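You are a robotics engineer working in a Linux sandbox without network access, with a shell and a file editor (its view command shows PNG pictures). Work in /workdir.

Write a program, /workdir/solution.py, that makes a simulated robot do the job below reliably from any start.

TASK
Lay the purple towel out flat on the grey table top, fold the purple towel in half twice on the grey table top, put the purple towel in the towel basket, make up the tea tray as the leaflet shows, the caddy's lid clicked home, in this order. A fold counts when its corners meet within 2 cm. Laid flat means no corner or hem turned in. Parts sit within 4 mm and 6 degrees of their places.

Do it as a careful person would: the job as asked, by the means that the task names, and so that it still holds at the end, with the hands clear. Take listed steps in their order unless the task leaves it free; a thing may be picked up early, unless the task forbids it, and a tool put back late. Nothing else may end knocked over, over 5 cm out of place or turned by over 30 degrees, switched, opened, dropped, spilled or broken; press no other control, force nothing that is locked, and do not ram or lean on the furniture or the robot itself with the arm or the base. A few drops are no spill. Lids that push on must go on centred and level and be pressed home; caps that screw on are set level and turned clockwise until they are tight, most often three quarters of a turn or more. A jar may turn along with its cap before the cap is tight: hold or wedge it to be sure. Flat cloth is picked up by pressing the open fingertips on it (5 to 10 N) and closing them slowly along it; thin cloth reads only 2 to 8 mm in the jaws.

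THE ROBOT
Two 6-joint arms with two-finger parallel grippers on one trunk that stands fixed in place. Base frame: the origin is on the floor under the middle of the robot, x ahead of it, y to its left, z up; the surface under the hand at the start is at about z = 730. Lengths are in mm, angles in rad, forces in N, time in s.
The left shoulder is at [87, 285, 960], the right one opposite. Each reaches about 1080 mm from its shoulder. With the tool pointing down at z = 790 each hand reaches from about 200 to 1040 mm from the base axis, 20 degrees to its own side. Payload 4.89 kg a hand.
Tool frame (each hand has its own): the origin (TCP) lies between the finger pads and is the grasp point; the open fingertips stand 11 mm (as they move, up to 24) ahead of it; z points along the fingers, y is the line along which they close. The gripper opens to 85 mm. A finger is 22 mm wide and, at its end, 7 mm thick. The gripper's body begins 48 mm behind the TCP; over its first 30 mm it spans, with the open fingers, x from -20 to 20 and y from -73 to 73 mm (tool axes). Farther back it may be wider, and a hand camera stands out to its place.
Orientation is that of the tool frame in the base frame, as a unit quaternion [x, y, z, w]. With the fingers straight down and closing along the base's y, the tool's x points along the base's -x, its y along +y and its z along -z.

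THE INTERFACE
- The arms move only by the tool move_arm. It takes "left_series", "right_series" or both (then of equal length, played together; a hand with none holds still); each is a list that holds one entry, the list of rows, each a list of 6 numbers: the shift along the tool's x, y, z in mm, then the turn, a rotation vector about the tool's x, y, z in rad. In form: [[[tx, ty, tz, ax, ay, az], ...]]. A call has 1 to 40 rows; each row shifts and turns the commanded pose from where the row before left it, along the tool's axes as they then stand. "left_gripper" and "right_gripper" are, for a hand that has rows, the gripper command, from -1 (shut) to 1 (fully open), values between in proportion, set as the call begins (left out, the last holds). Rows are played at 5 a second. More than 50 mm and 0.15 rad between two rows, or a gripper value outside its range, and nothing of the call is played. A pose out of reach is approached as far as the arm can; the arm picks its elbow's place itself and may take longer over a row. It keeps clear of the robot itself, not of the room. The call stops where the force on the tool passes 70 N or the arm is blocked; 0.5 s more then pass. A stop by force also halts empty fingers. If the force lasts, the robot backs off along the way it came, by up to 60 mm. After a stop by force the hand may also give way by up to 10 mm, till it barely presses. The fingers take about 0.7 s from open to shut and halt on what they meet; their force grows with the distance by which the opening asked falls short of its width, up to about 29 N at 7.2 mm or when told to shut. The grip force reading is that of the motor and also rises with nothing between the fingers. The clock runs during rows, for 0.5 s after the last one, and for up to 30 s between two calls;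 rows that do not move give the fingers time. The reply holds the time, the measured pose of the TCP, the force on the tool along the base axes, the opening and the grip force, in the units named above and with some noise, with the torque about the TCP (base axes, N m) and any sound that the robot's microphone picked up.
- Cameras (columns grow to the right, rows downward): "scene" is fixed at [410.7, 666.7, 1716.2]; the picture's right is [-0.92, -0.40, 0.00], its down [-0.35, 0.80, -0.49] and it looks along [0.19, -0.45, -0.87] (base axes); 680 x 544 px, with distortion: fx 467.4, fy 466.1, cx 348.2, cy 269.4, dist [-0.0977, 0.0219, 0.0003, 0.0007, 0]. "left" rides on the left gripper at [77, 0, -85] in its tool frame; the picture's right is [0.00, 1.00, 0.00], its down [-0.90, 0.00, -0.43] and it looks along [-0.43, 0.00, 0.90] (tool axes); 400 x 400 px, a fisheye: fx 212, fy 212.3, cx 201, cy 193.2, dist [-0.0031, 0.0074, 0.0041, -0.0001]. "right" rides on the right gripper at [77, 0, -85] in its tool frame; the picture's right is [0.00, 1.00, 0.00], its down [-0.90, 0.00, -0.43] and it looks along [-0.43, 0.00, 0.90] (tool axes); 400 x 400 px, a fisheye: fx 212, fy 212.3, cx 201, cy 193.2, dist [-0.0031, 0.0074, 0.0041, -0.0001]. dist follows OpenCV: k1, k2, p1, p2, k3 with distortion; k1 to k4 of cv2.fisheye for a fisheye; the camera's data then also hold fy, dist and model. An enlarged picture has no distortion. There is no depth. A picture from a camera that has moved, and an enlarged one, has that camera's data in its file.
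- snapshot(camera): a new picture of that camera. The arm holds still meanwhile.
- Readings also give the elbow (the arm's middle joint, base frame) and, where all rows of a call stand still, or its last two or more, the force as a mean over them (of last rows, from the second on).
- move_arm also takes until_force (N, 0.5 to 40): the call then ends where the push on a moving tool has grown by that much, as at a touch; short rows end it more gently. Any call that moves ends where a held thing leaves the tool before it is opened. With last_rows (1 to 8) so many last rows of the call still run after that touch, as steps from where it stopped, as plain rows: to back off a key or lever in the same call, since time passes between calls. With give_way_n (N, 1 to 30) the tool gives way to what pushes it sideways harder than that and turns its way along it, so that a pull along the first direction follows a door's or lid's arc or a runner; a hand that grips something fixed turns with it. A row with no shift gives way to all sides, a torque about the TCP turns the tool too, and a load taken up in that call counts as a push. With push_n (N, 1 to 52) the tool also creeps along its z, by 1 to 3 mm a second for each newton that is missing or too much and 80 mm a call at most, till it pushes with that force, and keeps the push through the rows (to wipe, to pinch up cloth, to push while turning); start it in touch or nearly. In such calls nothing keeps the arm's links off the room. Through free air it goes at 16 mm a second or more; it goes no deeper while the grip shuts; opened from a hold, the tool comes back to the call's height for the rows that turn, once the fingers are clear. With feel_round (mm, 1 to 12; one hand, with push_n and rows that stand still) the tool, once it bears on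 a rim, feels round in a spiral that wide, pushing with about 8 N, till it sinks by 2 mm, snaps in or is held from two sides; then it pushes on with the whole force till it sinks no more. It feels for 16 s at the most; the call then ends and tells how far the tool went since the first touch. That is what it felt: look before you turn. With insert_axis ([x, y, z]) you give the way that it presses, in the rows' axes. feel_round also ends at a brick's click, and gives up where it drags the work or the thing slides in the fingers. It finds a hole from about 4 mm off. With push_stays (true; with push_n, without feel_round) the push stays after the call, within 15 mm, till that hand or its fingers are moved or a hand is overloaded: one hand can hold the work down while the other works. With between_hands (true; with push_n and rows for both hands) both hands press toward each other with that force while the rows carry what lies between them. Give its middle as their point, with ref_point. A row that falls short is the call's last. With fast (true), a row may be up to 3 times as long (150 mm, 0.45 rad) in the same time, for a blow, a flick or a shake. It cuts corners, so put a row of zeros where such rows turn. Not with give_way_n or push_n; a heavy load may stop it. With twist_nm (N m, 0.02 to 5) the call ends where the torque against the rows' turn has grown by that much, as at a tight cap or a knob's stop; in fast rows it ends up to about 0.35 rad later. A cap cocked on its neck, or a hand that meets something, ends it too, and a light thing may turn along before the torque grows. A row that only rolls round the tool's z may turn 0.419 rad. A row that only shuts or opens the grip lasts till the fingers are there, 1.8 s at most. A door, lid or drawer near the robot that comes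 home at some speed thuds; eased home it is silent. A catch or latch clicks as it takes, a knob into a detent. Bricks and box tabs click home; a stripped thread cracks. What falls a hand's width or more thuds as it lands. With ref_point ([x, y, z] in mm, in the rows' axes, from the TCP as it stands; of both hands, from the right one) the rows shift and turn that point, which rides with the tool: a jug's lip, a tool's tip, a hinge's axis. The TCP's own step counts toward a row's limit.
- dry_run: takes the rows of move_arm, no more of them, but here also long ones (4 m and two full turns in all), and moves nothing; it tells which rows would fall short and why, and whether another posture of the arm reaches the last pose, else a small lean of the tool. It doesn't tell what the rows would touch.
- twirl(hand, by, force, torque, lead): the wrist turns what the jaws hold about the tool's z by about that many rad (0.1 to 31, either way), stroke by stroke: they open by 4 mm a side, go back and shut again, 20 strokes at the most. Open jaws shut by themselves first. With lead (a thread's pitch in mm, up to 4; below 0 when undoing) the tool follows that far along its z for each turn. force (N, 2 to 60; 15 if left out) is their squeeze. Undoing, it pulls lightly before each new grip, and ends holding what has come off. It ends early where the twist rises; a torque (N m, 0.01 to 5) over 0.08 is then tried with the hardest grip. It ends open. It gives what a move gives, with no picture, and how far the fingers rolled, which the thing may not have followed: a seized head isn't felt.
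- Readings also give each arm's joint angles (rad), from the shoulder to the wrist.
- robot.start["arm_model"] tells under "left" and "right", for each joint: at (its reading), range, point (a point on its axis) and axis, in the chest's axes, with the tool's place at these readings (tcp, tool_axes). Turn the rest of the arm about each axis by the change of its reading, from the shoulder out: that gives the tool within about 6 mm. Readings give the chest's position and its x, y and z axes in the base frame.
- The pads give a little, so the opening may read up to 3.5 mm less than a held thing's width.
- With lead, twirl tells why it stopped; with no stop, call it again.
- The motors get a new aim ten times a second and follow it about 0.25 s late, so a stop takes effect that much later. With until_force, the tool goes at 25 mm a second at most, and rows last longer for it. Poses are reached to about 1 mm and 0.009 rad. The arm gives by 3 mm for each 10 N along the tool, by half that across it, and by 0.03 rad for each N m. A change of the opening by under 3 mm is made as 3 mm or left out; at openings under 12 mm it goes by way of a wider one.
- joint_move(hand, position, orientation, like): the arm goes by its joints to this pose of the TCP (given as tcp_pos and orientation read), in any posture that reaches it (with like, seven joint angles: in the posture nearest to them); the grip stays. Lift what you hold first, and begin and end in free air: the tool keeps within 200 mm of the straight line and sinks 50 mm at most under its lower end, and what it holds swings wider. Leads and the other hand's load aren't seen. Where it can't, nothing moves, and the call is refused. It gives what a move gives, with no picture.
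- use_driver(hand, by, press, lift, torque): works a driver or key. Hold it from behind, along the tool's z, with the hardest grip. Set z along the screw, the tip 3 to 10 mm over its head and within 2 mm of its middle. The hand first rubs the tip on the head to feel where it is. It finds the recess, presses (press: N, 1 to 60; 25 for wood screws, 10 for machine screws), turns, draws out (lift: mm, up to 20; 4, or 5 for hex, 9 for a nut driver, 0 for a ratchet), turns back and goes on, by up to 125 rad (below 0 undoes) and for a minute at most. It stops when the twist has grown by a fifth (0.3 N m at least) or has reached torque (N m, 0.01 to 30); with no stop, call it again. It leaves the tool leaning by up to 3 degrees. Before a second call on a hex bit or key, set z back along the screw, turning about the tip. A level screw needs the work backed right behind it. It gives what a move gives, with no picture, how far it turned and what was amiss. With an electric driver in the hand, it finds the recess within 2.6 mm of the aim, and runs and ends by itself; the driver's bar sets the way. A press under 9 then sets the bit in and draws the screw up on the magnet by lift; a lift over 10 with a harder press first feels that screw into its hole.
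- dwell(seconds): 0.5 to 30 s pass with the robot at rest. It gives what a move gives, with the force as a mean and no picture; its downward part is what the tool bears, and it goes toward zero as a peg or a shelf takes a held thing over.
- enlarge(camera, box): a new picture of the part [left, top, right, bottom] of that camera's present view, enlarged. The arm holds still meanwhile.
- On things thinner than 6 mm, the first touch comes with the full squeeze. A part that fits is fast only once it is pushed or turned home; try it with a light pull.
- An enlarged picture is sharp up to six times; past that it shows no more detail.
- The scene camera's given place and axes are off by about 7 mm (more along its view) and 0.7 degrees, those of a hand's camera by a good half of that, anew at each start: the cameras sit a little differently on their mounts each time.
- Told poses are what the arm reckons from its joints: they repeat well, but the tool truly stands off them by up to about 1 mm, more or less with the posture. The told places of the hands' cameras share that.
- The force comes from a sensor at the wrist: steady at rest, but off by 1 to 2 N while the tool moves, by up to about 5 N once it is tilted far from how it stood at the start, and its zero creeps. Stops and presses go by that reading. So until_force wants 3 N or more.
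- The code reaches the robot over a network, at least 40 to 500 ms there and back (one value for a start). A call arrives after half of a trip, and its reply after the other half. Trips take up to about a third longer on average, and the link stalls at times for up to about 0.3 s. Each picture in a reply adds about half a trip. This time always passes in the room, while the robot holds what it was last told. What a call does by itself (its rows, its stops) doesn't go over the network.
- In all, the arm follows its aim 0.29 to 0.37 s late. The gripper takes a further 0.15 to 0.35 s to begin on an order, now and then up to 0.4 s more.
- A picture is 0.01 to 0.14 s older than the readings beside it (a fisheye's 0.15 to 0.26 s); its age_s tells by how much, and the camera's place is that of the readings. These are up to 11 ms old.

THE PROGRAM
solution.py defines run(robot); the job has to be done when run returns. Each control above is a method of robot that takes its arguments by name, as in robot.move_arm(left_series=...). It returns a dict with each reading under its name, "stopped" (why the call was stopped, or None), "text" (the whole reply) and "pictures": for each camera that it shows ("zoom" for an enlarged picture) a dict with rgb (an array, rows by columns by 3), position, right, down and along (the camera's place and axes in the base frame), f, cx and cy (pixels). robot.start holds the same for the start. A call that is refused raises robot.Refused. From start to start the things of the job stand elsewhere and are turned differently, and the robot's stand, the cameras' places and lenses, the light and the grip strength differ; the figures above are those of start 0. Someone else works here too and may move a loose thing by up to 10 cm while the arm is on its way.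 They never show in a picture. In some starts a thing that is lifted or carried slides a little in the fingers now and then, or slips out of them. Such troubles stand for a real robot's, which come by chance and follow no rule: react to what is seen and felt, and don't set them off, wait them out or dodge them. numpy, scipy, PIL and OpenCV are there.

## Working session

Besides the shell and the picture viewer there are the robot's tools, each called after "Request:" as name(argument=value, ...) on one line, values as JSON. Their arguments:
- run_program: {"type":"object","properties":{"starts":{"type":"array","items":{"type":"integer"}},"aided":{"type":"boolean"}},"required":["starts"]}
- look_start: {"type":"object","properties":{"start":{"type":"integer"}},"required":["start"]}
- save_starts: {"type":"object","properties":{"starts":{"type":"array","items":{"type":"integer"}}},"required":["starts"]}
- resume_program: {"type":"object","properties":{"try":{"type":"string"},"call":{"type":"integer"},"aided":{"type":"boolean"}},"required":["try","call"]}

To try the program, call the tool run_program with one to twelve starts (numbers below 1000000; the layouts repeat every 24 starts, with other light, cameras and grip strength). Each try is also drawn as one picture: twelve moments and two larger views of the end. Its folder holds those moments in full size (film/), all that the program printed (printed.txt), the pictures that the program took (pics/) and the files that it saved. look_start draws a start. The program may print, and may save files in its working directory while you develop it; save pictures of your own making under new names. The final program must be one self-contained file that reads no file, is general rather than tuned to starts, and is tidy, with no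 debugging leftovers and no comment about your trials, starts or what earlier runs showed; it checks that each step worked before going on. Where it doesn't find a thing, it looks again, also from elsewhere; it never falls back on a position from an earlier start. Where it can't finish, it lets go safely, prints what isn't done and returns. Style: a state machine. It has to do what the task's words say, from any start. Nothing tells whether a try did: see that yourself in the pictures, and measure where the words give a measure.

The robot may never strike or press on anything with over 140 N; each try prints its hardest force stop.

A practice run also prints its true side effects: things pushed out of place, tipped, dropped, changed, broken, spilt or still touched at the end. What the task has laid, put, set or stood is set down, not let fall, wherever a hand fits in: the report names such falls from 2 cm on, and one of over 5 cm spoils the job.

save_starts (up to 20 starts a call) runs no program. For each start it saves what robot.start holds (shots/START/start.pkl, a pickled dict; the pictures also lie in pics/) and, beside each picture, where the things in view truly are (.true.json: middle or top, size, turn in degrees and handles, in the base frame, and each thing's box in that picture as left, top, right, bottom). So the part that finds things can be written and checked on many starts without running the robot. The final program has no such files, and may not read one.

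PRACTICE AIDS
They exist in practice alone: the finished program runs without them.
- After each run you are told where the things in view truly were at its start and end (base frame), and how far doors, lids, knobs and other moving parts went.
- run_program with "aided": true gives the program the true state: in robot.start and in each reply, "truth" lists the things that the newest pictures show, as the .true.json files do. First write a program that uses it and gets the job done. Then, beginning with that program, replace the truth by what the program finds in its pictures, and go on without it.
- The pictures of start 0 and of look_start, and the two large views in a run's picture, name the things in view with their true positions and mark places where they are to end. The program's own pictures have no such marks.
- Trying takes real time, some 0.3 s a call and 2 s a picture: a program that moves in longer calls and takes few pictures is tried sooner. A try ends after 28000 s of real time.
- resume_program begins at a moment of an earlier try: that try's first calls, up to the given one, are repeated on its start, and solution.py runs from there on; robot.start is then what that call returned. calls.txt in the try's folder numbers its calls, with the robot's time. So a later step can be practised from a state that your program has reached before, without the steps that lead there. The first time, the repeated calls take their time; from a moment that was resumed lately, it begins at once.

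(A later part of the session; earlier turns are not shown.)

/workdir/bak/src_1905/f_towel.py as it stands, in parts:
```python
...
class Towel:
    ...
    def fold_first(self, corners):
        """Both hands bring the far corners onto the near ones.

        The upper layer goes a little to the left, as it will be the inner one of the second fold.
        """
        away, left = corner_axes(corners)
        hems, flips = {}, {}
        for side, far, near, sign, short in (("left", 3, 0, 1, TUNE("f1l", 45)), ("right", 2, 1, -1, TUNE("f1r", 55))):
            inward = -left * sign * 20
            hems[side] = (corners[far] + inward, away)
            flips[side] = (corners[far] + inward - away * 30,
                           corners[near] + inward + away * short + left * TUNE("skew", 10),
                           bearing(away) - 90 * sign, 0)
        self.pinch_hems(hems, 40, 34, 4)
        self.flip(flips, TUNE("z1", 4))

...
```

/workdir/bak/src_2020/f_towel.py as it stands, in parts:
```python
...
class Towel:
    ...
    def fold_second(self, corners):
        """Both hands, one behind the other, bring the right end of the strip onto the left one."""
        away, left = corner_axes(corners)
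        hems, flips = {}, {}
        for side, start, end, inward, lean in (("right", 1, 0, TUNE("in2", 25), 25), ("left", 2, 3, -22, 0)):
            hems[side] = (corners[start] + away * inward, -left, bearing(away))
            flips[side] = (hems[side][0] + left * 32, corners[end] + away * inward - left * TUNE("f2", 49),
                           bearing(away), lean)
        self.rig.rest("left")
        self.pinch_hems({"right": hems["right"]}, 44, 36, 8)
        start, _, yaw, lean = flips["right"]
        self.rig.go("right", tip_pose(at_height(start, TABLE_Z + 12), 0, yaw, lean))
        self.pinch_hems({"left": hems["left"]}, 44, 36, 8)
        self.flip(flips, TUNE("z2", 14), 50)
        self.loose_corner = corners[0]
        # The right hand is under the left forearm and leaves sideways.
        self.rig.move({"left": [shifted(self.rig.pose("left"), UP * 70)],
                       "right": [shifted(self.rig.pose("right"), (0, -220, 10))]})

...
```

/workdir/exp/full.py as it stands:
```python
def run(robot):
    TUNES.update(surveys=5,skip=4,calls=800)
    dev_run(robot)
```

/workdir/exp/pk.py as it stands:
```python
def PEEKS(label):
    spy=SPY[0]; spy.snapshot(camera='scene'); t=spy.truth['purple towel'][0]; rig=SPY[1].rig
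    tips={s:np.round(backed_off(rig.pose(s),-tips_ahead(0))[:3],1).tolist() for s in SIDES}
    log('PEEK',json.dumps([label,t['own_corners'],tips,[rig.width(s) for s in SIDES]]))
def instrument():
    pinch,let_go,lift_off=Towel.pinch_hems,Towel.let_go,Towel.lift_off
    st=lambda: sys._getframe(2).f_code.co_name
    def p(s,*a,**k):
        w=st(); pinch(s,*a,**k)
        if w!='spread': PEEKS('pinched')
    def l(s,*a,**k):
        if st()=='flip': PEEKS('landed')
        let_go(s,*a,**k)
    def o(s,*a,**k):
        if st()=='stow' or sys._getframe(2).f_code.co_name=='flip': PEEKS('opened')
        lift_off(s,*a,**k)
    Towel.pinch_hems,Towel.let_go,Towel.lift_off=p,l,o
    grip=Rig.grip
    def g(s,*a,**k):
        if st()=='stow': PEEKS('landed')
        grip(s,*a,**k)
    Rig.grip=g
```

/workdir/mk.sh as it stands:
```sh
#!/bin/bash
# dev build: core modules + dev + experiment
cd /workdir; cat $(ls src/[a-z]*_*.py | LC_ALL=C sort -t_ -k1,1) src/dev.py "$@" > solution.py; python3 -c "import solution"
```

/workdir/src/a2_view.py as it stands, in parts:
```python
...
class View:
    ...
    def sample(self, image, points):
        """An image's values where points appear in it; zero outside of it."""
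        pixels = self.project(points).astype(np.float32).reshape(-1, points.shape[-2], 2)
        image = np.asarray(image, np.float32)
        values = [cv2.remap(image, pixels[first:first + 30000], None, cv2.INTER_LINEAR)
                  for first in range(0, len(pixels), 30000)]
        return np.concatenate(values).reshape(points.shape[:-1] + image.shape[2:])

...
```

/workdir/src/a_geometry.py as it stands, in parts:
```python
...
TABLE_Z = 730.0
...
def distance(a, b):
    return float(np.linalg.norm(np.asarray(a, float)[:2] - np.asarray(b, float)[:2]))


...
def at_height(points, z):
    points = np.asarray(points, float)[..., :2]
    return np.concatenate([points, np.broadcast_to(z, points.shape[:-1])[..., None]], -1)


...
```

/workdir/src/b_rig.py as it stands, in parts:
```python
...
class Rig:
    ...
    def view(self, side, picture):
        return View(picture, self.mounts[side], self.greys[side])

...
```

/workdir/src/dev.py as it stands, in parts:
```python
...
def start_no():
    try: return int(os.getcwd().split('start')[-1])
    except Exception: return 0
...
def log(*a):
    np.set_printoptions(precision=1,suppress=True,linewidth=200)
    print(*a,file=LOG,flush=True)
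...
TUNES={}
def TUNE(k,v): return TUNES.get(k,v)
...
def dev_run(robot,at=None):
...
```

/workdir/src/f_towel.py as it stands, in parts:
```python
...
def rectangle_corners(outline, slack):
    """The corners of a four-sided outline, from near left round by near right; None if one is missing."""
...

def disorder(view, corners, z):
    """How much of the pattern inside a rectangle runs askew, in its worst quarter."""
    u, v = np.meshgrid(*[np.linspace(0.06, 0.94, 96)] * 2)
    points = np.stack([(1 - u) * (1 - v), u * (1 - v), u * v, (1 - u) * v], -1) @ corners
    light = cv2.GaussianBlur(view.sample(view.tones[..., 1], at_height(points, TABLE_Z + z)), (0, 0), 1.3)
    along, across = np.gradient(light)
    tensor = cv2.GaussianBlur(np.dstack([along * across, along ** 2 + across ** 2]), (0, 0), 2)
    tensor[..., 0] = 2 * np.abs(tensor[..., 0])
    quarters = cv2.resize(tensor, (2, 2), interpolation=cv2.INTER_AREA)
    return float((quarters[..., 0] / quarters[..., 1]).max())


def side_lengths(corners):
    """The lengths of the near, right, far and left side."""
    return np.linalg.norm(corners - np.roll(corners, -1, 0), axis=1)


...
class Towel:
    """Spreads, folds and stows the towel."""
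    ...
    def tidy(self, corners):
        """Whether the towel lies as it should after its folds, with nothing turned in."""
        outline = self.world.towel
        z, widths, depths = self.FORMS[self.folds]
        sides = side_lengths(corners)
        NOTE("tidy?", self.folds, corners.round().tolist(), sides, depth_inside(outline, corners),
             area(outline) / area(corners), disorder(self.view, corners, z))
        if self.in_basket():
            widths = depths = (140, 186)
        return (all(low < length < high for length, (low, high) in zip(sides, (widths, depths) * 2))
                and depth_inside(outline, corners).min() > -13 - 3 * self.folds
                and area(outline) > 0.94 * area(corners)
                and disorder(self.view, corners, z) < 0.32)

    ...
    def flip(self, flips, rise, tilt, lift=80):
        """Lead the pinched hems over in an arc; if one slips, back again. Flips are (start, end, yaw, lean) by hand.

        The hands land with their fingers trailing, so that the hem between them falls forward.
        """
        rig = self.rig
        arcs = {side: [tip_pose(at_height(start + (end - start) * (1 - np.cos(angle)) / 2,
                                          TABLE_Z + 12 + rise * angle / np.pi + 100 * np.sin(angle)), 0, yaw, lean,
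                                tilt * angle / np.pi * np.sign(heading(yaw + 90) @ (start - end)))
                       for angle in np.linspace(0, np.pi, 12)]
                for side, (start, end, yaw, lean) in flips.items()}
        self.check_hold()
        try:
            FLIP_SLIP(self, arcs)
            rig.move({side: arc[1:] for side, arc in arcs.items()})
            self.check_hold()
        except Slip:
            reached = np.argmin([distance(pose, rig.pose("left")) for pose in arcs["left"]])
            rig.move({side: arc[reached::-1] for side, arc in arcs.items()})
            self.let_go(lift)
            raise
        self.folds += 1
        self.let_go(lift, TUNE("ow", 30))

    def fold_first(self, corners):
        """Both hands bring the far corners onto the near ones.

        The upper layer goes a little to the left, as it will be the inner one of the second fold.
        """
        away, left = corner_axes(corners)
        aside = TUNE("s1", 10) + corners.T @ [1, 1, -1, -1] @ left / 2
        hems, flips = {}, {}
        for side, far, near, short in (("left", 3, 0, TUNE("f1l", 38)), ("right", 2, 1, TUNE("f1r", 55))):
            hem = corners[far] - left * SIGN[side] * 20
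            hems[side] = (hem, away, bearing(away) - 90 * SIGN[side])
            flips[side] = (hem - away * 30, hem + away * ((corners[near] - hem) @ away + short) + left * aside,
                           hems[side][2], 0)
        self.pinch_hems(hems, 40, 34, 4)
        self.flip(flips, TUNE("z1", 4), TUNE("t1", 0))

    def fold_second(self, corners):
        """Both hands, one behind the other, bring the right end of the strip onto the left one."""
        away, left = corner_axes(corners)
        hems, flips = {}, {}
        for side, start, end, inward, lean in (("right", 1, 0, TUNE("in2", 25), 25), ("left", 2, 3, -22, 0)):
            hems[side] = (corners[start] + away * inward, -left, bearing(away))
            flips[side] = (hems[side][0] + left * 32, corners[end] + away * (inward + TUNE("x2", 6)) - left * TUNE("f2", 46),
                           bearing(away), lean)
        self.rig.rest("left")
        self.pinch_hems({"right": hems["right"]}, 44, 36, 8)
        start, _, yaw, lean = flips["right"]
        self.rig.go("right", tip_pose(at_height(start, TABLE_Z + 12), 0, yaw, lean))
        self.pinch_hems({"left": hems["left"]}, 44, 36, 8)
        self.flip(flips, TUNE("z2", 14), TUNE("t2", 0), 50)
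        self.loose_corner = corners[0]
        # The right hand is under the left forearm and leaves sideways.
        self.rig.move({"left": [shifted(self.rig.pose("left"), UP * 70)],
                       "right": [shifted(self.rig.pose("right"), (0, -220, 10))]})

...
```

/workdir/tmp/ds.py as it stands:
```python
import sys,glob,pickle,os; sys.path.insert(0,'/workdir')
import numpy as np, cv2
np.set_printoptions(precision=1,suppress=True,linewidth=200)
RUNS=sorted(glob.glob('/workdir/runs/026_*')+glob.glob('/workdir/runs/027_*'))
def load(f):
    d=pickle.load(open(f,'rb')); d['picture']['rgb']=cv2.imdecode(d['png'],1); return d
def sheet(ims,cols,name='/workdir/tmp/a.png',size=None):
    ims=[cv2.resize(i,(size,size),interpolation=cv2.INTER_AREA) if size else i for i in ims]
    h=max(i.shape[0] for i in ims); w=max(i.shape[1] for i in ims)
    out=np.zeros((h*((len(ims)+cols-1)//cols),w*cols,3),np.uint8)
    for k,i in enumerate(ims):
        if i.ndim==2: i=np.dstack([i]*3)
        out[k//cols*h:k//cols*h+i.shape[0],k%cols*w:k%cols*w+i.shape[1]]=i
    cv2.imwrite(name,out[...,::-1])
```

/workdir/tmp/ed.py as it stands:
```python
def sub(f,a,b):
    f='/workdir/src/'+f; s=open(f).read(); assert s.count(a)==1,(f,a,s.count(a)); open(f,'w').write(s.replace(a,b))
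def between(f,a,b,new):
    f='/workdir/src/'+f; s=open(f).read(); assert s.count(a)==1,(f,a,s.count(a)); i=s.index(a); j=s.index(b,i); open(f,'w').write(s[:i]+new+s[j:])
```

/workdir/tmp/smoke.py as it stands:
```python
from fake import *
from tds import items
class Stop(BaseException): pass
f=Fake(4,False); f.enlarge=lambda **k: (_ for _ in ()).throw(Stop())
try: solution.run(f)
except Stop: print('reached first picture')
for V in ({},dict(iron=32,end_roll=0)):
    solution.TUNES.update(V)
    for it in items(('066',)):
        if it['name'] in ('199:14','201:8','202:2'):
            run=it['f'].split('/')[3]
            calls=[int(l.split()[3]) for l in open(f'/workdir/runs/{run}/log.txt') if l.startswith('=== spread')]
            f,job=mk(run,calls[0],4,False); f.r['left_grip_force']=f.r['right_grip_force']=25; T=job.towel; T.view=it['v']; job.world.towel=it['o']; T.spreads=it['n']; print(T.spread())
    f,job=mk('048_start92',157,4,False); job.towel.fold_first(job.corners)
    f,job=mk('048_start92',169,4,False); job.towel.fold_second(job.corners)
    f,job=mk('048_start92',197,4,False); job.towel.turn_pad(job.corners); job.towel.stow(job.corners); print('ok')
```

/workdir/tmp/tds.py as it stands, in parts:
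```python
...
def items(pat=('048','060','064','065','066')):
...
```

```bash
cd /workdir; sed -n 1,218p src/a2_view.py
```

```text
# ------------------------------------------------------------------ pictures

# Colours as a range of hue and a least saturation, both taken against the table's grey.
COLOURS = {"purple": (-100, -35, 0.15), "red": (-30, 15, 0.14), "clay": (5, 32, 0.18),
           "copper": (32, 60, 0.22), "warm": (10, 110, 0.16), "yellow": (55, 110, 0.16),
           "green": (120, 205, 0.11)}
# Greys as a greatest saturation; steel takes on some colour from what it mirrors.
GREYS = {"plain": 0.17, "steel": 0.3}
# Changes across an edge, as weights of red, green and blue.
BRIGHTER = (1 / 3, 1 / 3, 1 / 3)
LESS_RED = (-1, 0.5, 0.5)


def commonest_grey(tones):
    """The tone of the bare table, which has to make up most of the tones."""
    tones = tones[tones[:, 1] > np.median(tones[:, 1]) - 0.3]
    tints = -np.diff(tones, axis=1)
    tint = np.median(tints, 0)
    for window in (0.12, 0.06, 0.04):
        apart = np.linalg.norm(tints - tint, axis=1)
        near = apart <= max(window, apart.min())
        tint = np.median(tints[near], 0)
    return np.median(tones[near, 1]) + np.array([tint[0], 0, -tint[1]])


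class View:
    """A picture with its camera, corrected for how the camera sits on its mount."""

    def __init__(self, picture, mount=np.zeros(6), grey=None):
        self.picture = picture
        self.rgb = np.asarray(picture["rgb"])
        axes = np.array([picture["right"], picture["down"], picture["along"]], float).T
        self.position = picture["position"] + axes @ mount[:3]
        self.axes = axes @ rotation(np.radians(mount[3:]))
        self.focal = np.array([picture["f"], picture.get("fy", picture["f"])], float)
        self.middle = np.array([picture["cx"], picture["cy"]], float)
        self.fisheye = picture["dist"] if picture.get("model") == "fisheye" else None
        self.tones = np.log(cv2.GaussianBlur(self.rgb.astype(np.float32), (0, 0), 0.8) + 12)
        self.grey = commonest_grey(self.tones.reshape(-1, 3)) if grey is None else grey
        self.masks = {}

    def mask(self, colour):
        """Where the picture has one of COLOURS or GREYS, is "dark", or has "no ..." of these."""
        if colour not in self.masks:
            red, green, blue = np.moveaxis(self.tones - self.grey, -1, 0)
            saturation = np.hypot(red - green, green - blue)
            if colour.startswith("no "):
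                found = self.mask(colour[3:]) == 0
            elif colour == "dark":
                found = green < -0.55
            elif colour in GREYS:
                found = saturation < GREYS[colour]
            else:
                first, last, least = COLOURS[colour]
                hue = np.degrees(np.arctan2(green - blue, red - green))
                found = ((hue - first) % 360 < last - first) & (saturation > least)
            self.masks[colour] = found.astype(np.float32)
        return self.masks[colour]

    def project(self, points):
        local = (np.asarray(points, float) - self.position) @ self.axes
        if self.fisheye is None:
            return local[..., :2] / np.maximum(local[..., 2:], 1e-3) * self.focal + self.middle
        off_axis = np.linalg.norm(local[..., :2], axis=-1, keepdims=True) + 1e-9
        angle = np.arctan2(off_axis, local[..., 2:])
        bent = angle * np.polyval([*self.fisheye[::-1], 1], angle ** 2)
        return local[..., :2] / off_axis * bent * self.focal + self.middle

    def sample(self, image, points):
        """An image's values where points appear in it; zero outside of it."""
        pixels = self.project(points).astype(np.float32).reshape(-1, points.shape[-2], 2)
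        image = np.asarray(image, np.float32)
        values = [cv2.remap(image, pixels[first:first + 30000], None, cv2.INTER_LINEAR)
                  for first in range(0, len(pixels), 30000)]
        return np.concatenate(values).reshape(points.shape[:-1] + image.shape[2:])

    def shows(self, points, margin=2):
        pixels = self.project(points)
        return np.all((pixels > margin) & (pixels < self.rgb.shape[0] - 1 - margin), -1)

    def share(self, colour, points):
        """The share of points that have a colour; zero unless half of them are in view."""
        seen = self.shows(points).sum(-1)
        having = self.sample(self.mask(colour), points).sum(-1)
        return np.where(2 * seen >= points.shape[-2], having / np.maximum(seen, 1), 0)

    def edge_strength(self, points, normals, blur, change=None):
        """How clearly the picture changes along the normals (in any way, or in the given one), up to 1."""
        ahead, behind = points + normals * blur, points - normals * blur
        step = self.sample(self.tones, ahead) - self.sample(self.tones, behind)
        step = np.linalg.norm(step, axis=-1) if change is None else step @ change
        return step / (np.abs(step) + 0.2) * self.shows(ahead) * self.shows(behind)

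    def fit(self, shape, place, span, turn_span=0.0, depth_span=None):
        """Move a shape's outline onto the picture's edges, coarse to fine. A place is (x, y, z, yaw).

        Gives the place at its first height, how clear the edges are, and how much
        farther along the line of sight the outline's size says that it is.
        """
        outline, depth_span = shape.outline, depth_span or shape.depth_span
        lift = UP * outline[0, :, 2].mean()
        middle, yaw, depth = place[:3] + lift, place[3], 0.0
        sight = np.linalg.norm(middle - self.position)
        pixel = sight / self.focal[0]
        size = np.linalg.norm(outline[0, :, :2], axis=-1).max()
        step = min(span / 4, 1.2 + size / 100)
        while True:
            turn_step, depth_step = np.degrees(step / size), step * sight / size / 2
            middles = level_grid(middle, span, step, middle[2]).reshape(-1, 3)
            trials = []
            for turn, deeper in product(yaw + ticks(turn_span, turn_step),
                                        depth + ticks(depth_span, depth_step)):
                points, normals = turned(outline, turn)
                origins = middles + (middles - self.position) * deeper / sight - lift
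                scores = self.edge_strength(points + origins[:, None], normals,
                                            max(step * 0.7, pixel), shape.change).mean(-1)
                trials.append((scores.max(), tuple(middles[scores.argmax()]), turn, deeper))
            score, middle, yaw, depth = max(trials)
            if step < 0.2:
                break
            span, turn_span, depth_span = step, min(turn_step, turn_span), min(depth_step, depth_span)
            step /= 2.5
        points, normals = turned(outline, yaw)
        points = points + middle + (middle - self.position) * depth / sight - lift
        clutter = self.edge_strength(points, turned(normals, 90), pixel, shape.change).mean()
        return np.array([*(middle - lift), yaw]), score - clutter, depth

    def find(self, shape, centre, radius, count=1):
        """The best places of a shape round a point (x, y, z of its foot), with their scores."""
        spots = level_grid(centre, radius, shape.spacing, centre[2]).reshape(-1, 3)
        spots = spots[self.shows(spots + UP * shape.outline[0, :, 2].mean())]
        found = []
        for yaw in np.arange(0, shape.period or 1, shape.turn_step or 1):
            left, merit = spots, np.ones(len(spots))
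            for colour, points, least in shape.patches:
                if len(left):
                    share = self.share(colour, turned(points, yaw) + left[:, None])
                    left, merit = left[share >= least], (merit * np.minimum(share / least, 1.25))[share >= least]
            if len(left):
                points, normals = turned(shape.outline, yaw)
                merit *= self.edge_strength(points + left[:, None], normals,
                                            shape.spacing * 0.6, shape.change).mean(-1)
                found += [(value, *spot, yaw) for value, spot in zip(merit, left)]
        found = np.array(sorted(found, reverse=True)).reshape(-1, 5)[:, 1:]
        results = []
        while len(found) and len(results) < count + 2:
            place, score, _ = self.fit(shape, found[0], shape.spacing * 1.2, shape.turn_step)
            results.append((place, score))
            found = found[(np.linalg.norm(found[:, :2] - found[0, :2], axis=1) > shape.spacing * 2.5)
                          | (np.abs(wrap(found[:, 3] - found[0, 3])) > 45)]
        best = []
        for place, score in sorted(results, key=lambda result: -result[1]):
            if score > shape.least_score and all(distance(place, other) > 40 for other, _ in best):
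                best.append((place, score))
        return best[:count]


def ticks(span, step):
    count = np.ceil(span / step - 1e-6)
    return np.linspace(-span, span, int(2 * count + 1))


def level_grid(centre, span, step, z):
    axis = ticks(span, step)
    return at_height(np.stack(np.meshgrid(axis, axis), -1) + centre[:2], z)


def circle(radius, z, centre=(0, 0), count=48):
    """An outline: points and the normals at them."""
    normals = at_height(heading(np.arange(count) * 360 / count), 0.0)
    return np.array([normals * radius + [*centre, z], normals])


def rectangle(half, z, centre=(0, 0), spacing=8.0, corner=3.0):
    sides = []
    for quarter in range(4):
        depth, length = half[quarter % 2], half[1 - quarter % 2] - corner
        along = np.linspace(-length, length, int(2 * length / spacing) + 2)
        sides.append(turned([[(depth, y, z) for y in along], [(1, 0, 0)] * len(along)], 90 * quarter))
    outline = joined(*sides)
    outline[0, :, :2] += centre
    return outline


def dark_ring(inner, outer, z, centre):
    inside = circle(inner, z, centre, 24)
    return joined(np.array([inside[0], -inside[1]]), circle(outer, z, centre, 24))


def joined(*outlines):
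    return np.concatenate(outlines, 1)


def ring(inner, outer, z, count=24):
    """Points spread evenly over a level ring or disc."""
    order = np.arange(count)
    radii = np.sqrt(inner ** 2 + (outer ** 2 - inner ** 2) * (order + 0.5) / count)
    return at_height(heading(order * 137.5) * radii[:, None], z)


def line(start, end, count=8):
    return np.linspace(start, end, count, dtype=float)


@dataclass
class Shape:
    """How a thing looks from above: its edges, and patches of (colour, points, least share)."""

    outline: np.ndarray
    patches: list
    change: tuple = None
    least_score: float = 0.25
    spacing: float = 4.0
    period: float = 0.0
    turn_step: float = 0.0
    depth_span: float = 4.0
```

```bash
cd /workdir; ./mk.sh exp/full.py; cd tmp; cat > shade.py <<'E'
from tds import *
rows=[];ims=[]
for it in items(('069','070','071')):
    o,v,k,f=it['o'],it['v'],it['k'],it['folds']
    c=rectangle_corners(o,22 if f else 12)
    if c is None: continue
    z=Towel.FORMS[f][0]; s=side_lengths(c)
    if f==0: continue
    W,H=int(s[0]),int(s[1])
    if not(140<H<190 and 140<W<340): continue
    u,w=np.meshgrid(np.linspace(0,1,W),np.linspace(0,1,H))
    pts=np.stack([(1-u)*(1-w),u*(1-w),u*w,(1-u)*w],-1)@c
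    L=v.sample(v.tones[...,1],at_height(pts,TABLE_Z+z))
    g=cv2.GaussianBlur(L,(0,0),1.5)
    base=cv2.morphologyEx(g,cv2.MORPH_OPEN,np.ones((11,11)))   # no white lines
    dark=cv2.morphologyEx(base,cv2.MORPH_CLOSE,np.ones((15,15)))-base
    inner=dark[24:-24,24:-24]
    if f==1:
        d=sorted(distance(a,b) for i,a in enumerate(k) for b in k[:i]); err=d[1]
    else: err=max(distance(a,b) for a in k for b in k)
    rows.append((f,err,it['name'],it['ok'],np.percentile(inner,98),np.percentile(inner,99.5),disorder(v,c,z)))
    if f==1: ims.append((err,it['name'],L[::-1],dark[::-1]))
for r in sorted(rows): 
    if r[0]==1 or r[1]>26 or r[4]>0.04: print('%d %3.0f %-8s %d p98 %.3f p99.5 %.3f dis %.2f'%r)
ims.sort(key=lambda x:-x[0]); T=[]
for e,n,L,D in ims[:16]:
    a=np.clip((L-np.median(L))*300+100,0,255); b=np.clip(D*1500,0,255)
    t=np.vstack([cv2.resize(a,(320,150)),cv2.resize(b,(320,150))]).astype(np.uint8); cv2.putText(t,f'{n} {e:.0f}',(5,170),0,0.5,255); T.append(t)
cv2.imwrite('shade.png',np.vstack([np.hstack(T[i:i+4]) for i in range(0,16,4)]))
E
python3 shade.py
```

```text
1   6 236:5    1 p98 0.027 p99.5 0.040 dis 0.19
1   8 245:7    1 p98 0.030 p99.5 0.038 dis 0.19
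1   9 234:10   1 p98 0.027 p99.5 0.033 dis 0.18
1   9 221:5    1 p98 0.026 p99.5 0.036 dis 0.17
1  10 239:5    1 p98 0.025 p99.5 0.037 dis 0.19
1  11 219:10   1 p98 0.024 p99.5 0.033 dis 0.18
1  11 225:5    1 p98 0.031 p99.5 0.041 dis 0.21
1  12 222:5    1 p98 0.033 p99.5 0.044 dis 0.20
1  13 240:10   1 p98 0.025 p99.5 0.031 dis 0.21
1  13 232:5    1 p98 0.026 p99.5 0.032 dis 0.19
1  14 251:5    1 p98 0.027 p99.5 0.035 dis 0.18
1  14 226:6    1 p98 0.028 p99.5 0.037 dis 0.19
1  14 227:6    1 p98 0.028 p99.5 0.038 dis 0.19
1  14 223:5    1 p98 0.034 p99.5 0.048 dis 0.17
1  14 235:11   1 p98 0.021 p99.5 0.029 dis 0.18
1  15 244:5    1 p98 0.028 p99.5 0.037 dis 0.21
1  15 223:9    1 p98 0.029 p99.5 0.037 dis 0.23
1  16 242:5    1 p98 0.027 p99.5 0.040 dis 0.17
1  16 241:7    1 p98 0.026 p99.5 0.033 dis 0.18
1  16 220:8    1 p98 0.029 p99.5 0.038 dis 0.21
1  16 226:12   1 p98 0.032 p99.5 0.043 dis 0.21
1  16 218:5    1 p98 0.036 p99.5 0.052 dis 0.18
1  17 238:12   1 p98 0.027 p99.5 0.035 dis 0.22
1  17 229:7    1 p98 0.030 p99.5 0.042 dis 0.20
1  18 224:5    1 p98 0.090 p99.5 0.112 dis 0.21
1  18 248:5    1 p98 0.031 p99.5 0.044 dis 0.20
1  19 230:6    1 p98 0.032 p99.5 0.039 dis 0.23
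1  19 217:5    1 p98 0.028 p99.5 0.039 dis 0.17
1  19 228:6    1 p98 0.035 p99.5 0.053 dis 0.20
1  20 247:5    1 p98 0.022 p99.5 0.028 dis 0.18
1  21 226:8    0 p98 0.103 p99.5 0.153 dis 0.43
1  21 219:5    1 p98 0.027 p99.5 0.038 dis 0.18
1  23 246:10   1 p98 0.033 p99.5 0.043 dis 0.23
1  28 250:5    1 p98 0.041 p99.5 0.061 dis 0.21
1  29 252:7    1 p98 0.027 p99.5 0.040 dis 0.22
1  38 243:6    0 p98 0.036 p99.5 0.045 dis 0.21
1  47 246:6    0 p98 0.029 p99.5 0.036 dis 0.19
1  70 234:5    1 p98 0.138 p99.5 0.165 dis 0.25
1  74 218:9    0 p98 0.130 p99.5 0.162 dis 0.36
1  81 233:6    0 p98 0.190 p99.5 0.229 dis 0.38
1  91 231:5    0 p98 0.084 p99.5 0.179 dis 0.39
1  92 240:6    0 p98 0.130 p99.5 0.201 dis 0.38
1  97 237:5    0 p98 0.112 p99.5 0.188 dis 0.38
1  99 238:8    0 p98 0.150 p99.5 0.249 dis 0.38
2  11 222:6    1 p98 0.042 p99.5 0.062 dis 0.23
2  12 227:8    1 p98 0.057 p99.5 0.080 dis 0.22
2  12 225:6    1 p98 0.052 p99.5 0.080 dis 0.25
2  12 239:6    1 p98 0.060 p99.5 0.090 dis 0.24
2  13 222:7    1 p98 0.044 p99.5 0.057 dis 0.21
2  13 225:7    1 p98 0.064 p99.5 0.097 dis 0.23
2  13 239:7    1 p98 0.090 p99.5 0.116 dis 0.23
2  14 235:14   1 p98 0.043 p99.5 0.074 dis 0.19
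2  14 239:8    1 p98 0.049 p99.5 0.059 dis 0.20
2  14 245:8    1 p98 0.056 p99.5 0.123 dis 0.29
2  15 245:10   1 p98 0.042 p99.5 0.052 dis 0.21
2  16 248:6    1 p98 0.041 p99.5 0.057 dis 0.23
2  16 221:8    1 p98 0.047 p99.5 0.081 dis 0.22
2  16 225:8    1 p98 0.051 p99.5 0.065 dis 0.23
2  16 228:9    1 p98 0.045 p99.5 0.064 dis 0.22
2  17 223:10   1 p98 0.044 p99.5 0.078 dis 0.21
2  17 242:8    1 p98 0.047 p99.5 0.091 dis 0.20
2  17 241:8    1 p98 0.058 p99.5 0.087 dis 0.22
2  17 251:6    1 p98 0.050 p99.5 0.069 dis 0.22
2  17 251:7    1 p98 0.044 p99.5 0.065 dis 0.20
2  18 234:13   1 p98 0.041 p99.5 0.056 dis 0.19
2  18 223:11   1 p98 0.040 p99.5 0.055 dis 0.21
2  18 241:9    1 p98 0.044 p99.5 0.054 dis 0.21
2  19 247:7    1 p98 0.043 p99.5 0.057 dis 0.24
2  19 221:7    1 p98 0.092 p99.5 0.128 dis 0.30
2  19 221:6    1 p98 0.104 p99.5 0.210 dis 0.31
2  19 235:12   1 p98 0.058 p99.5 0.096 dis 0.25
2  20 228:7    1 p98 0.041 p99.5 0.054 dis 0.23
2  20 251:8    1 p98 0.045 p99.5 0.059 dis 0.22
2  20 247:6    1 p98 0.047 p99.5 0.100 dis 0.27
2  20 248:8    1 p98 0.040 p99.5 0.050 dis 0.22
2  21 230:9    1 p98 0.046 p99.5 0.055 dis 0.22
2  21 236:8    1 p98 0.041 p99.5 0.056 dis 0.23
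2  21 238:13   1 p98 0.049 p99.5 0.105 dis 0.20
2  21 241:10   1 p98 0.053 p99.5 0.064 dis 0.21
2  21 244:6    1 p98 0.042 p99.5 0.067 dis 0.23
2  22 219:12   1 p98 0.048 p99.5 0.067 dis 0.19
2  22 219:11   1 p98 0.054 p99.5 0.078 dis 0.23
2  22 252:10   1 p98 0.043 p99.5 0.057 dis 0.21
2  23 217:8    1 p98 0.041 p99.5 0.062 dis 0.19
2  23 252:8    1 p98 0.048 p99.5 0.109 dis 0.29
2  23 236:7    1 p98 0.047 p99.5 0.071 dis 0.27
2  23 220:11   1 p98 0.043 p99.5 0.051 dis 0.22
2  24 223:12   1 p98 0.046 p99.5 0.058 dis 0.20
2  24 252:9    1 p98 0.052 p99.5 0.066 dis 0.27
2  24 238:14   1 p98 0.045 p99.5 0.066 dis 0.24
2  24 238:15   1 p98 0.042 p99.5 0.054 dis 0.18
2  24 236:6    1 p98 0.055 p99.5 0.086 dis 0.30
2  25 220:10   1 p98 0.044 p99.5 0.064 dis 0.26
2  25 227:9    1 p98 0.045 p99.5 0.065 dis 0.23
2  25 220:9    1 p98 0.059 p99.5 0.072 dis 0.24
2  26 229:9    1 p98 0.041 p99.5 0.079 dis 0.23
2  27 229:8    1 p98 0.035 p99.5 0.057 dis 0.23
2  27 219:13   1 p98 0.052 p99.5 0.064 dis 0.20
2  27 229:10   1 p98 0.077 p99.5 0.093 dis 0.21
2  28 250:7    1 p98 0.054 p99.5 0.071 dis 0.20
2  28 250:6    1 p98 0.057 p99.5 0.113 dis 0.21
2  30 244:8    1 p98 0.059 p99.5 0.074 dis 0.21
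2  61 234:7    0 p98 0.059 p99.5 0.081 dis 0.27
2  64 234:6    1 p98 0.055 p99.5 0.074 dis 0.25
```

View /workdir/tmp/shade.png

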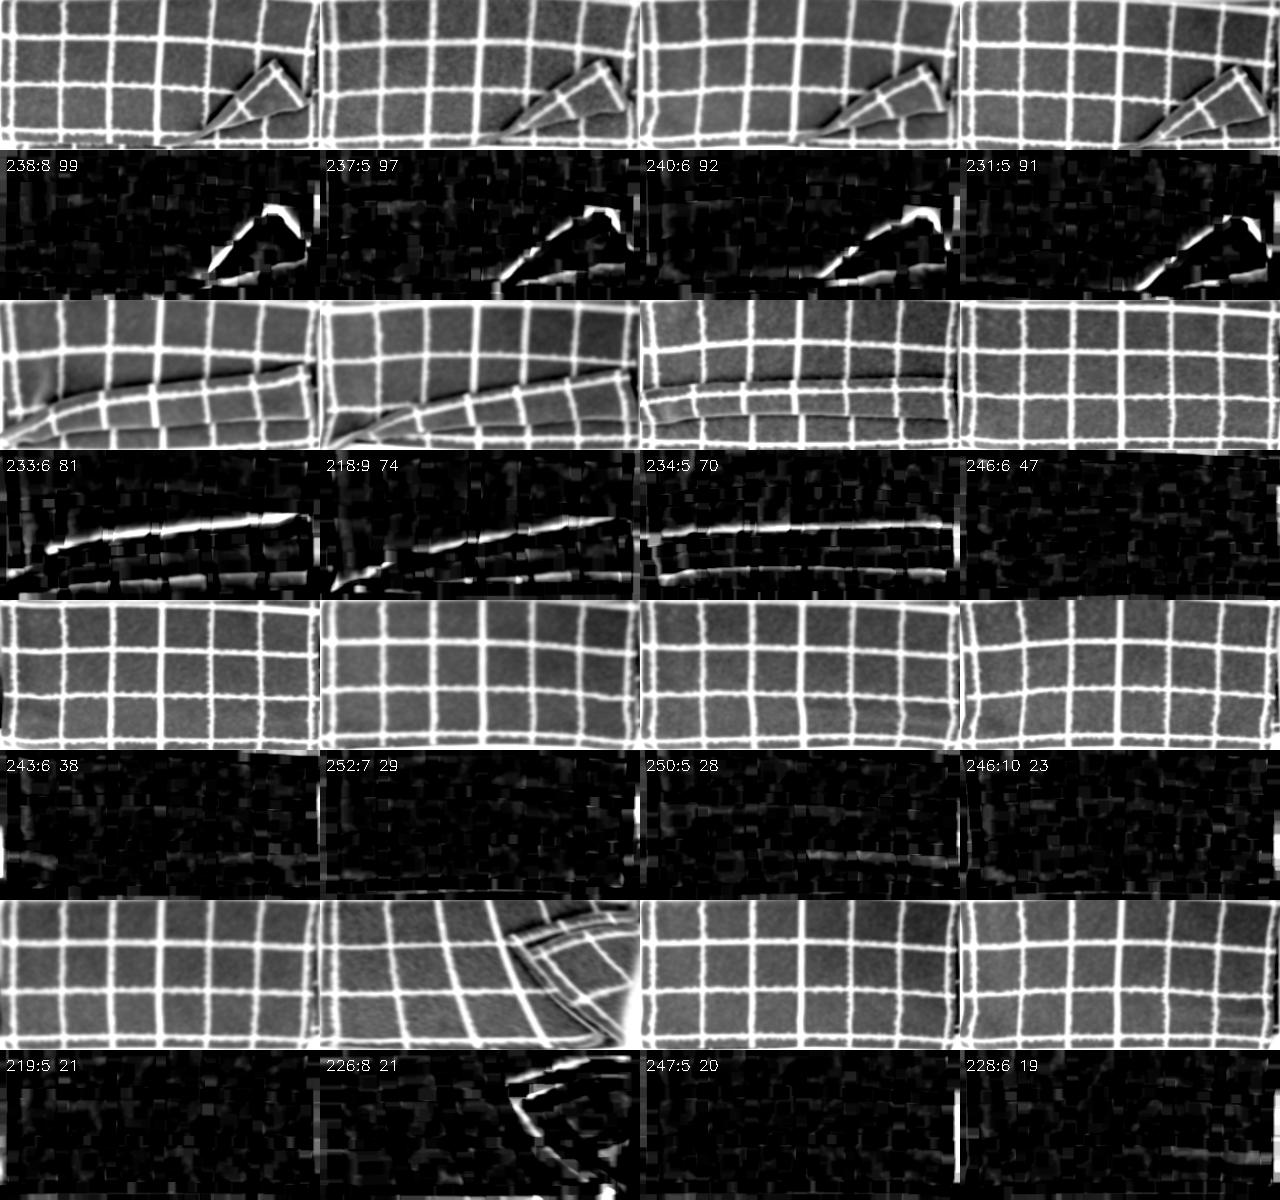

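```bash
cd /workdir/tmp && python3 - <<'E'
from ed import *
between('f_towel.py','def disorder(','def side_lengths','''def face(view, corners, z, size):
    """The lightness inside a rectangle, as a picture of a size."""
    u, v = np.meshgrid(*[np.linspace(0.06, 0.94, count) for count in size])
    points = np.stack([(1 - u) * (1 - v), u * (1 - v), u * v, (1 - u) * v], -1) @ corners
    return cv2.GaussianBlur(view.sample(view.tones[..., 1], at_height(points, TABLE_Z + z)), (0, 0), 1.3)


def disorder(view, corners, z):
    """How much of the pattern inside a rectangle runs askew, in its worst quarter."""
    along, across = np.gradient(face(view, corners, z, (96, 96)))
    tensor = cv2.GaussianBlur(np.dstack([along * across, along ** 2 + across ** 2]), (0, 0), 2)
    tensor[..., 0] = 2 * np.abs(tensor[..., 0])
    quarters = cv2.resize(tensor, (2, 2), interpolation=cv2.INTER_AREA)
    return float((quarters[..., 0] / quarters[..., 1]).max())


def seam(view, corners, z):
    """How dark a line runs through the once folded towel, as under a hem that is turned back."""
    plain = cv2.morphologyEx(face(view, corners, z, (280, 134)), cv2.MORPH_OPEN, np.ones((11, 11)))
    return float(np.percentile(cv2.morphologyEx(plain, cv2.MORPH_BLACKHAT, np.ones((15, 15)))[14:-14, 6:-6], 98))


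''')
sub('f_towel.py','''                and disorder(self.view, corners, z) < 0.32)''','''                and disorder(self.view, corners, z) < (0.32, 0.32, 0.36)[self.folds]
                and (self.folds != 1 or seam(self.view, corners, z) < 0.12))''')
sub('f_towel.py','TUNE("s1", 10)','TUNE("s1", 7)')
sub('f_towel.py','TUNE("f1l", 38)','TUNE("f1l", 45)')
sub('f_towel.py','TUNE("f1r", 55)','TUNE("f1r", 39)')
sub('f_towel.py','TUNE("z1", 4), TUNE("t1", 0)','TUNE("z1", 9), TUNE("t1", 35)')
sub('f_towel.py','TUNE("z2", 14), TUNE("t2", 0)','TUNE("z2", 17), TUNE("t2", 25)')
sub('f_towel.py','TUNE("ow", 30)','TUNE("ow", 24)')
sub('f_towel.py','TUNE("x2", 6)','TUNE("x2", 8)')
sub('f_towel.py','TUNE("f2", 46)','TUNE("f2", 49)')
E
cd ..; ./mk.sh exp/full.py; cd tmp; python3 - <<'E'
from tds import *
R=[]
for it in items(('069','070','071')):
    o,v,k,f=it['o'],it['v'],it['k'],it['folds']
    c=rectangle_corners(o,22 if f else 12)
    if c is None or f!=1: continue
    d=sorted(distance(a,b) for i,a in enumerate(k) for b in k[:i]); R.append((round(seam(v,c,10),3),it['name'],round(d[1]),it['ok'],side_lengths(c).round()))
for r in sorted(R,key=lambda r:r[0])[-14:]: print(r)
for r in sorted(R,key=lambda r:r[2]): print(r[2],max(r[4][1],r[4][3]),end=' | ')
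E
cd ..; cat > exp/b72.py <<'E'
def run(robot):
    n=start_no(); i=n%12
    TUNES.update(surveys=5,skip=4,calls=800,only='towel')
    if i%2: TUNES.update(t2=35,z2=19)
    instrument()
    log('TUNES',TUNES)
    dev_run(robot)
E
./mk.sh exp/full.py; cd tmp; python3 smoke.py | tail -2; cd ..; ./mk.sh exp/pk.py exp/b72.py
```

```text
(0.034, '228:6', 19, True, array([321., 156., 320., 158.]))
(0.036, '218:5', 16, True, array([325., 155., 321., 155.]))
(0.036, '243:6', 38, False, array([315., 170., 316., 160.]))
(0.04, '250:5', 28, True, array([317., 164., 319., 157.]))
(0.085, '231:5', 91, False, array([327., 144., 322., 156.]))
(0.086, '224:5', 18, True, array([327., 150., 321., 156.]))
(0.09, '226:8', 21, False, array([225., 172., 308., 156.]))
(0.109, '237:5', 97, False, array([322., 146., 322., 156.]))
(0.127, '240:6', 92, False, array([317., 147., 318., 159.]))
(0.137, '218:9', 74, False, array([316., 143., 321., 147.]))
(0.138, '238:8', 99, False, array([328., 145., 322., 158.]))
(0.143, '234:5', 70, True, array([315., 150., 320., 147.]))
(0.191, '233:6', 81, False, array([315., 141., 320., 132.]))
(0.21, '249:5', 53, False, array([315., 129., 320., 140.]))
6 158.0 | 8 158.0 | 9 159.0 | 9 155.0 | 10 158.0 | 11 154.0 | 11 157.0 | 12 157.0 | 13 158.0 | 13 156.0 | 14 157.0 | 14 158.0 | 14 156.0 | 14 158.0 | 14 158.0 | 15 160.0 | 15 159.0 | 16 155.0 | 16 158.0 | 16 159.0 | 16 156.0 | 16 158.0 | 17 162.0 | 17 159.0 | 18 156.0 | 18 157.0 | 19 160.0 | 19 158.0 | 19 163.0 | 20 156.0 | 21 159.0 | 21 172.0 | 23 161.0 | 28 164.0 | 29 164.0 | 38 170.0 | 47 174.0 | 53 140.0 | 70 150.0 | 74 147.0 | 81 141.0 | 91 156.0 | 92 159.0 | 97 156.0 | 99 158.0 |   * tightened [(5, 0.0)]
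ok
```

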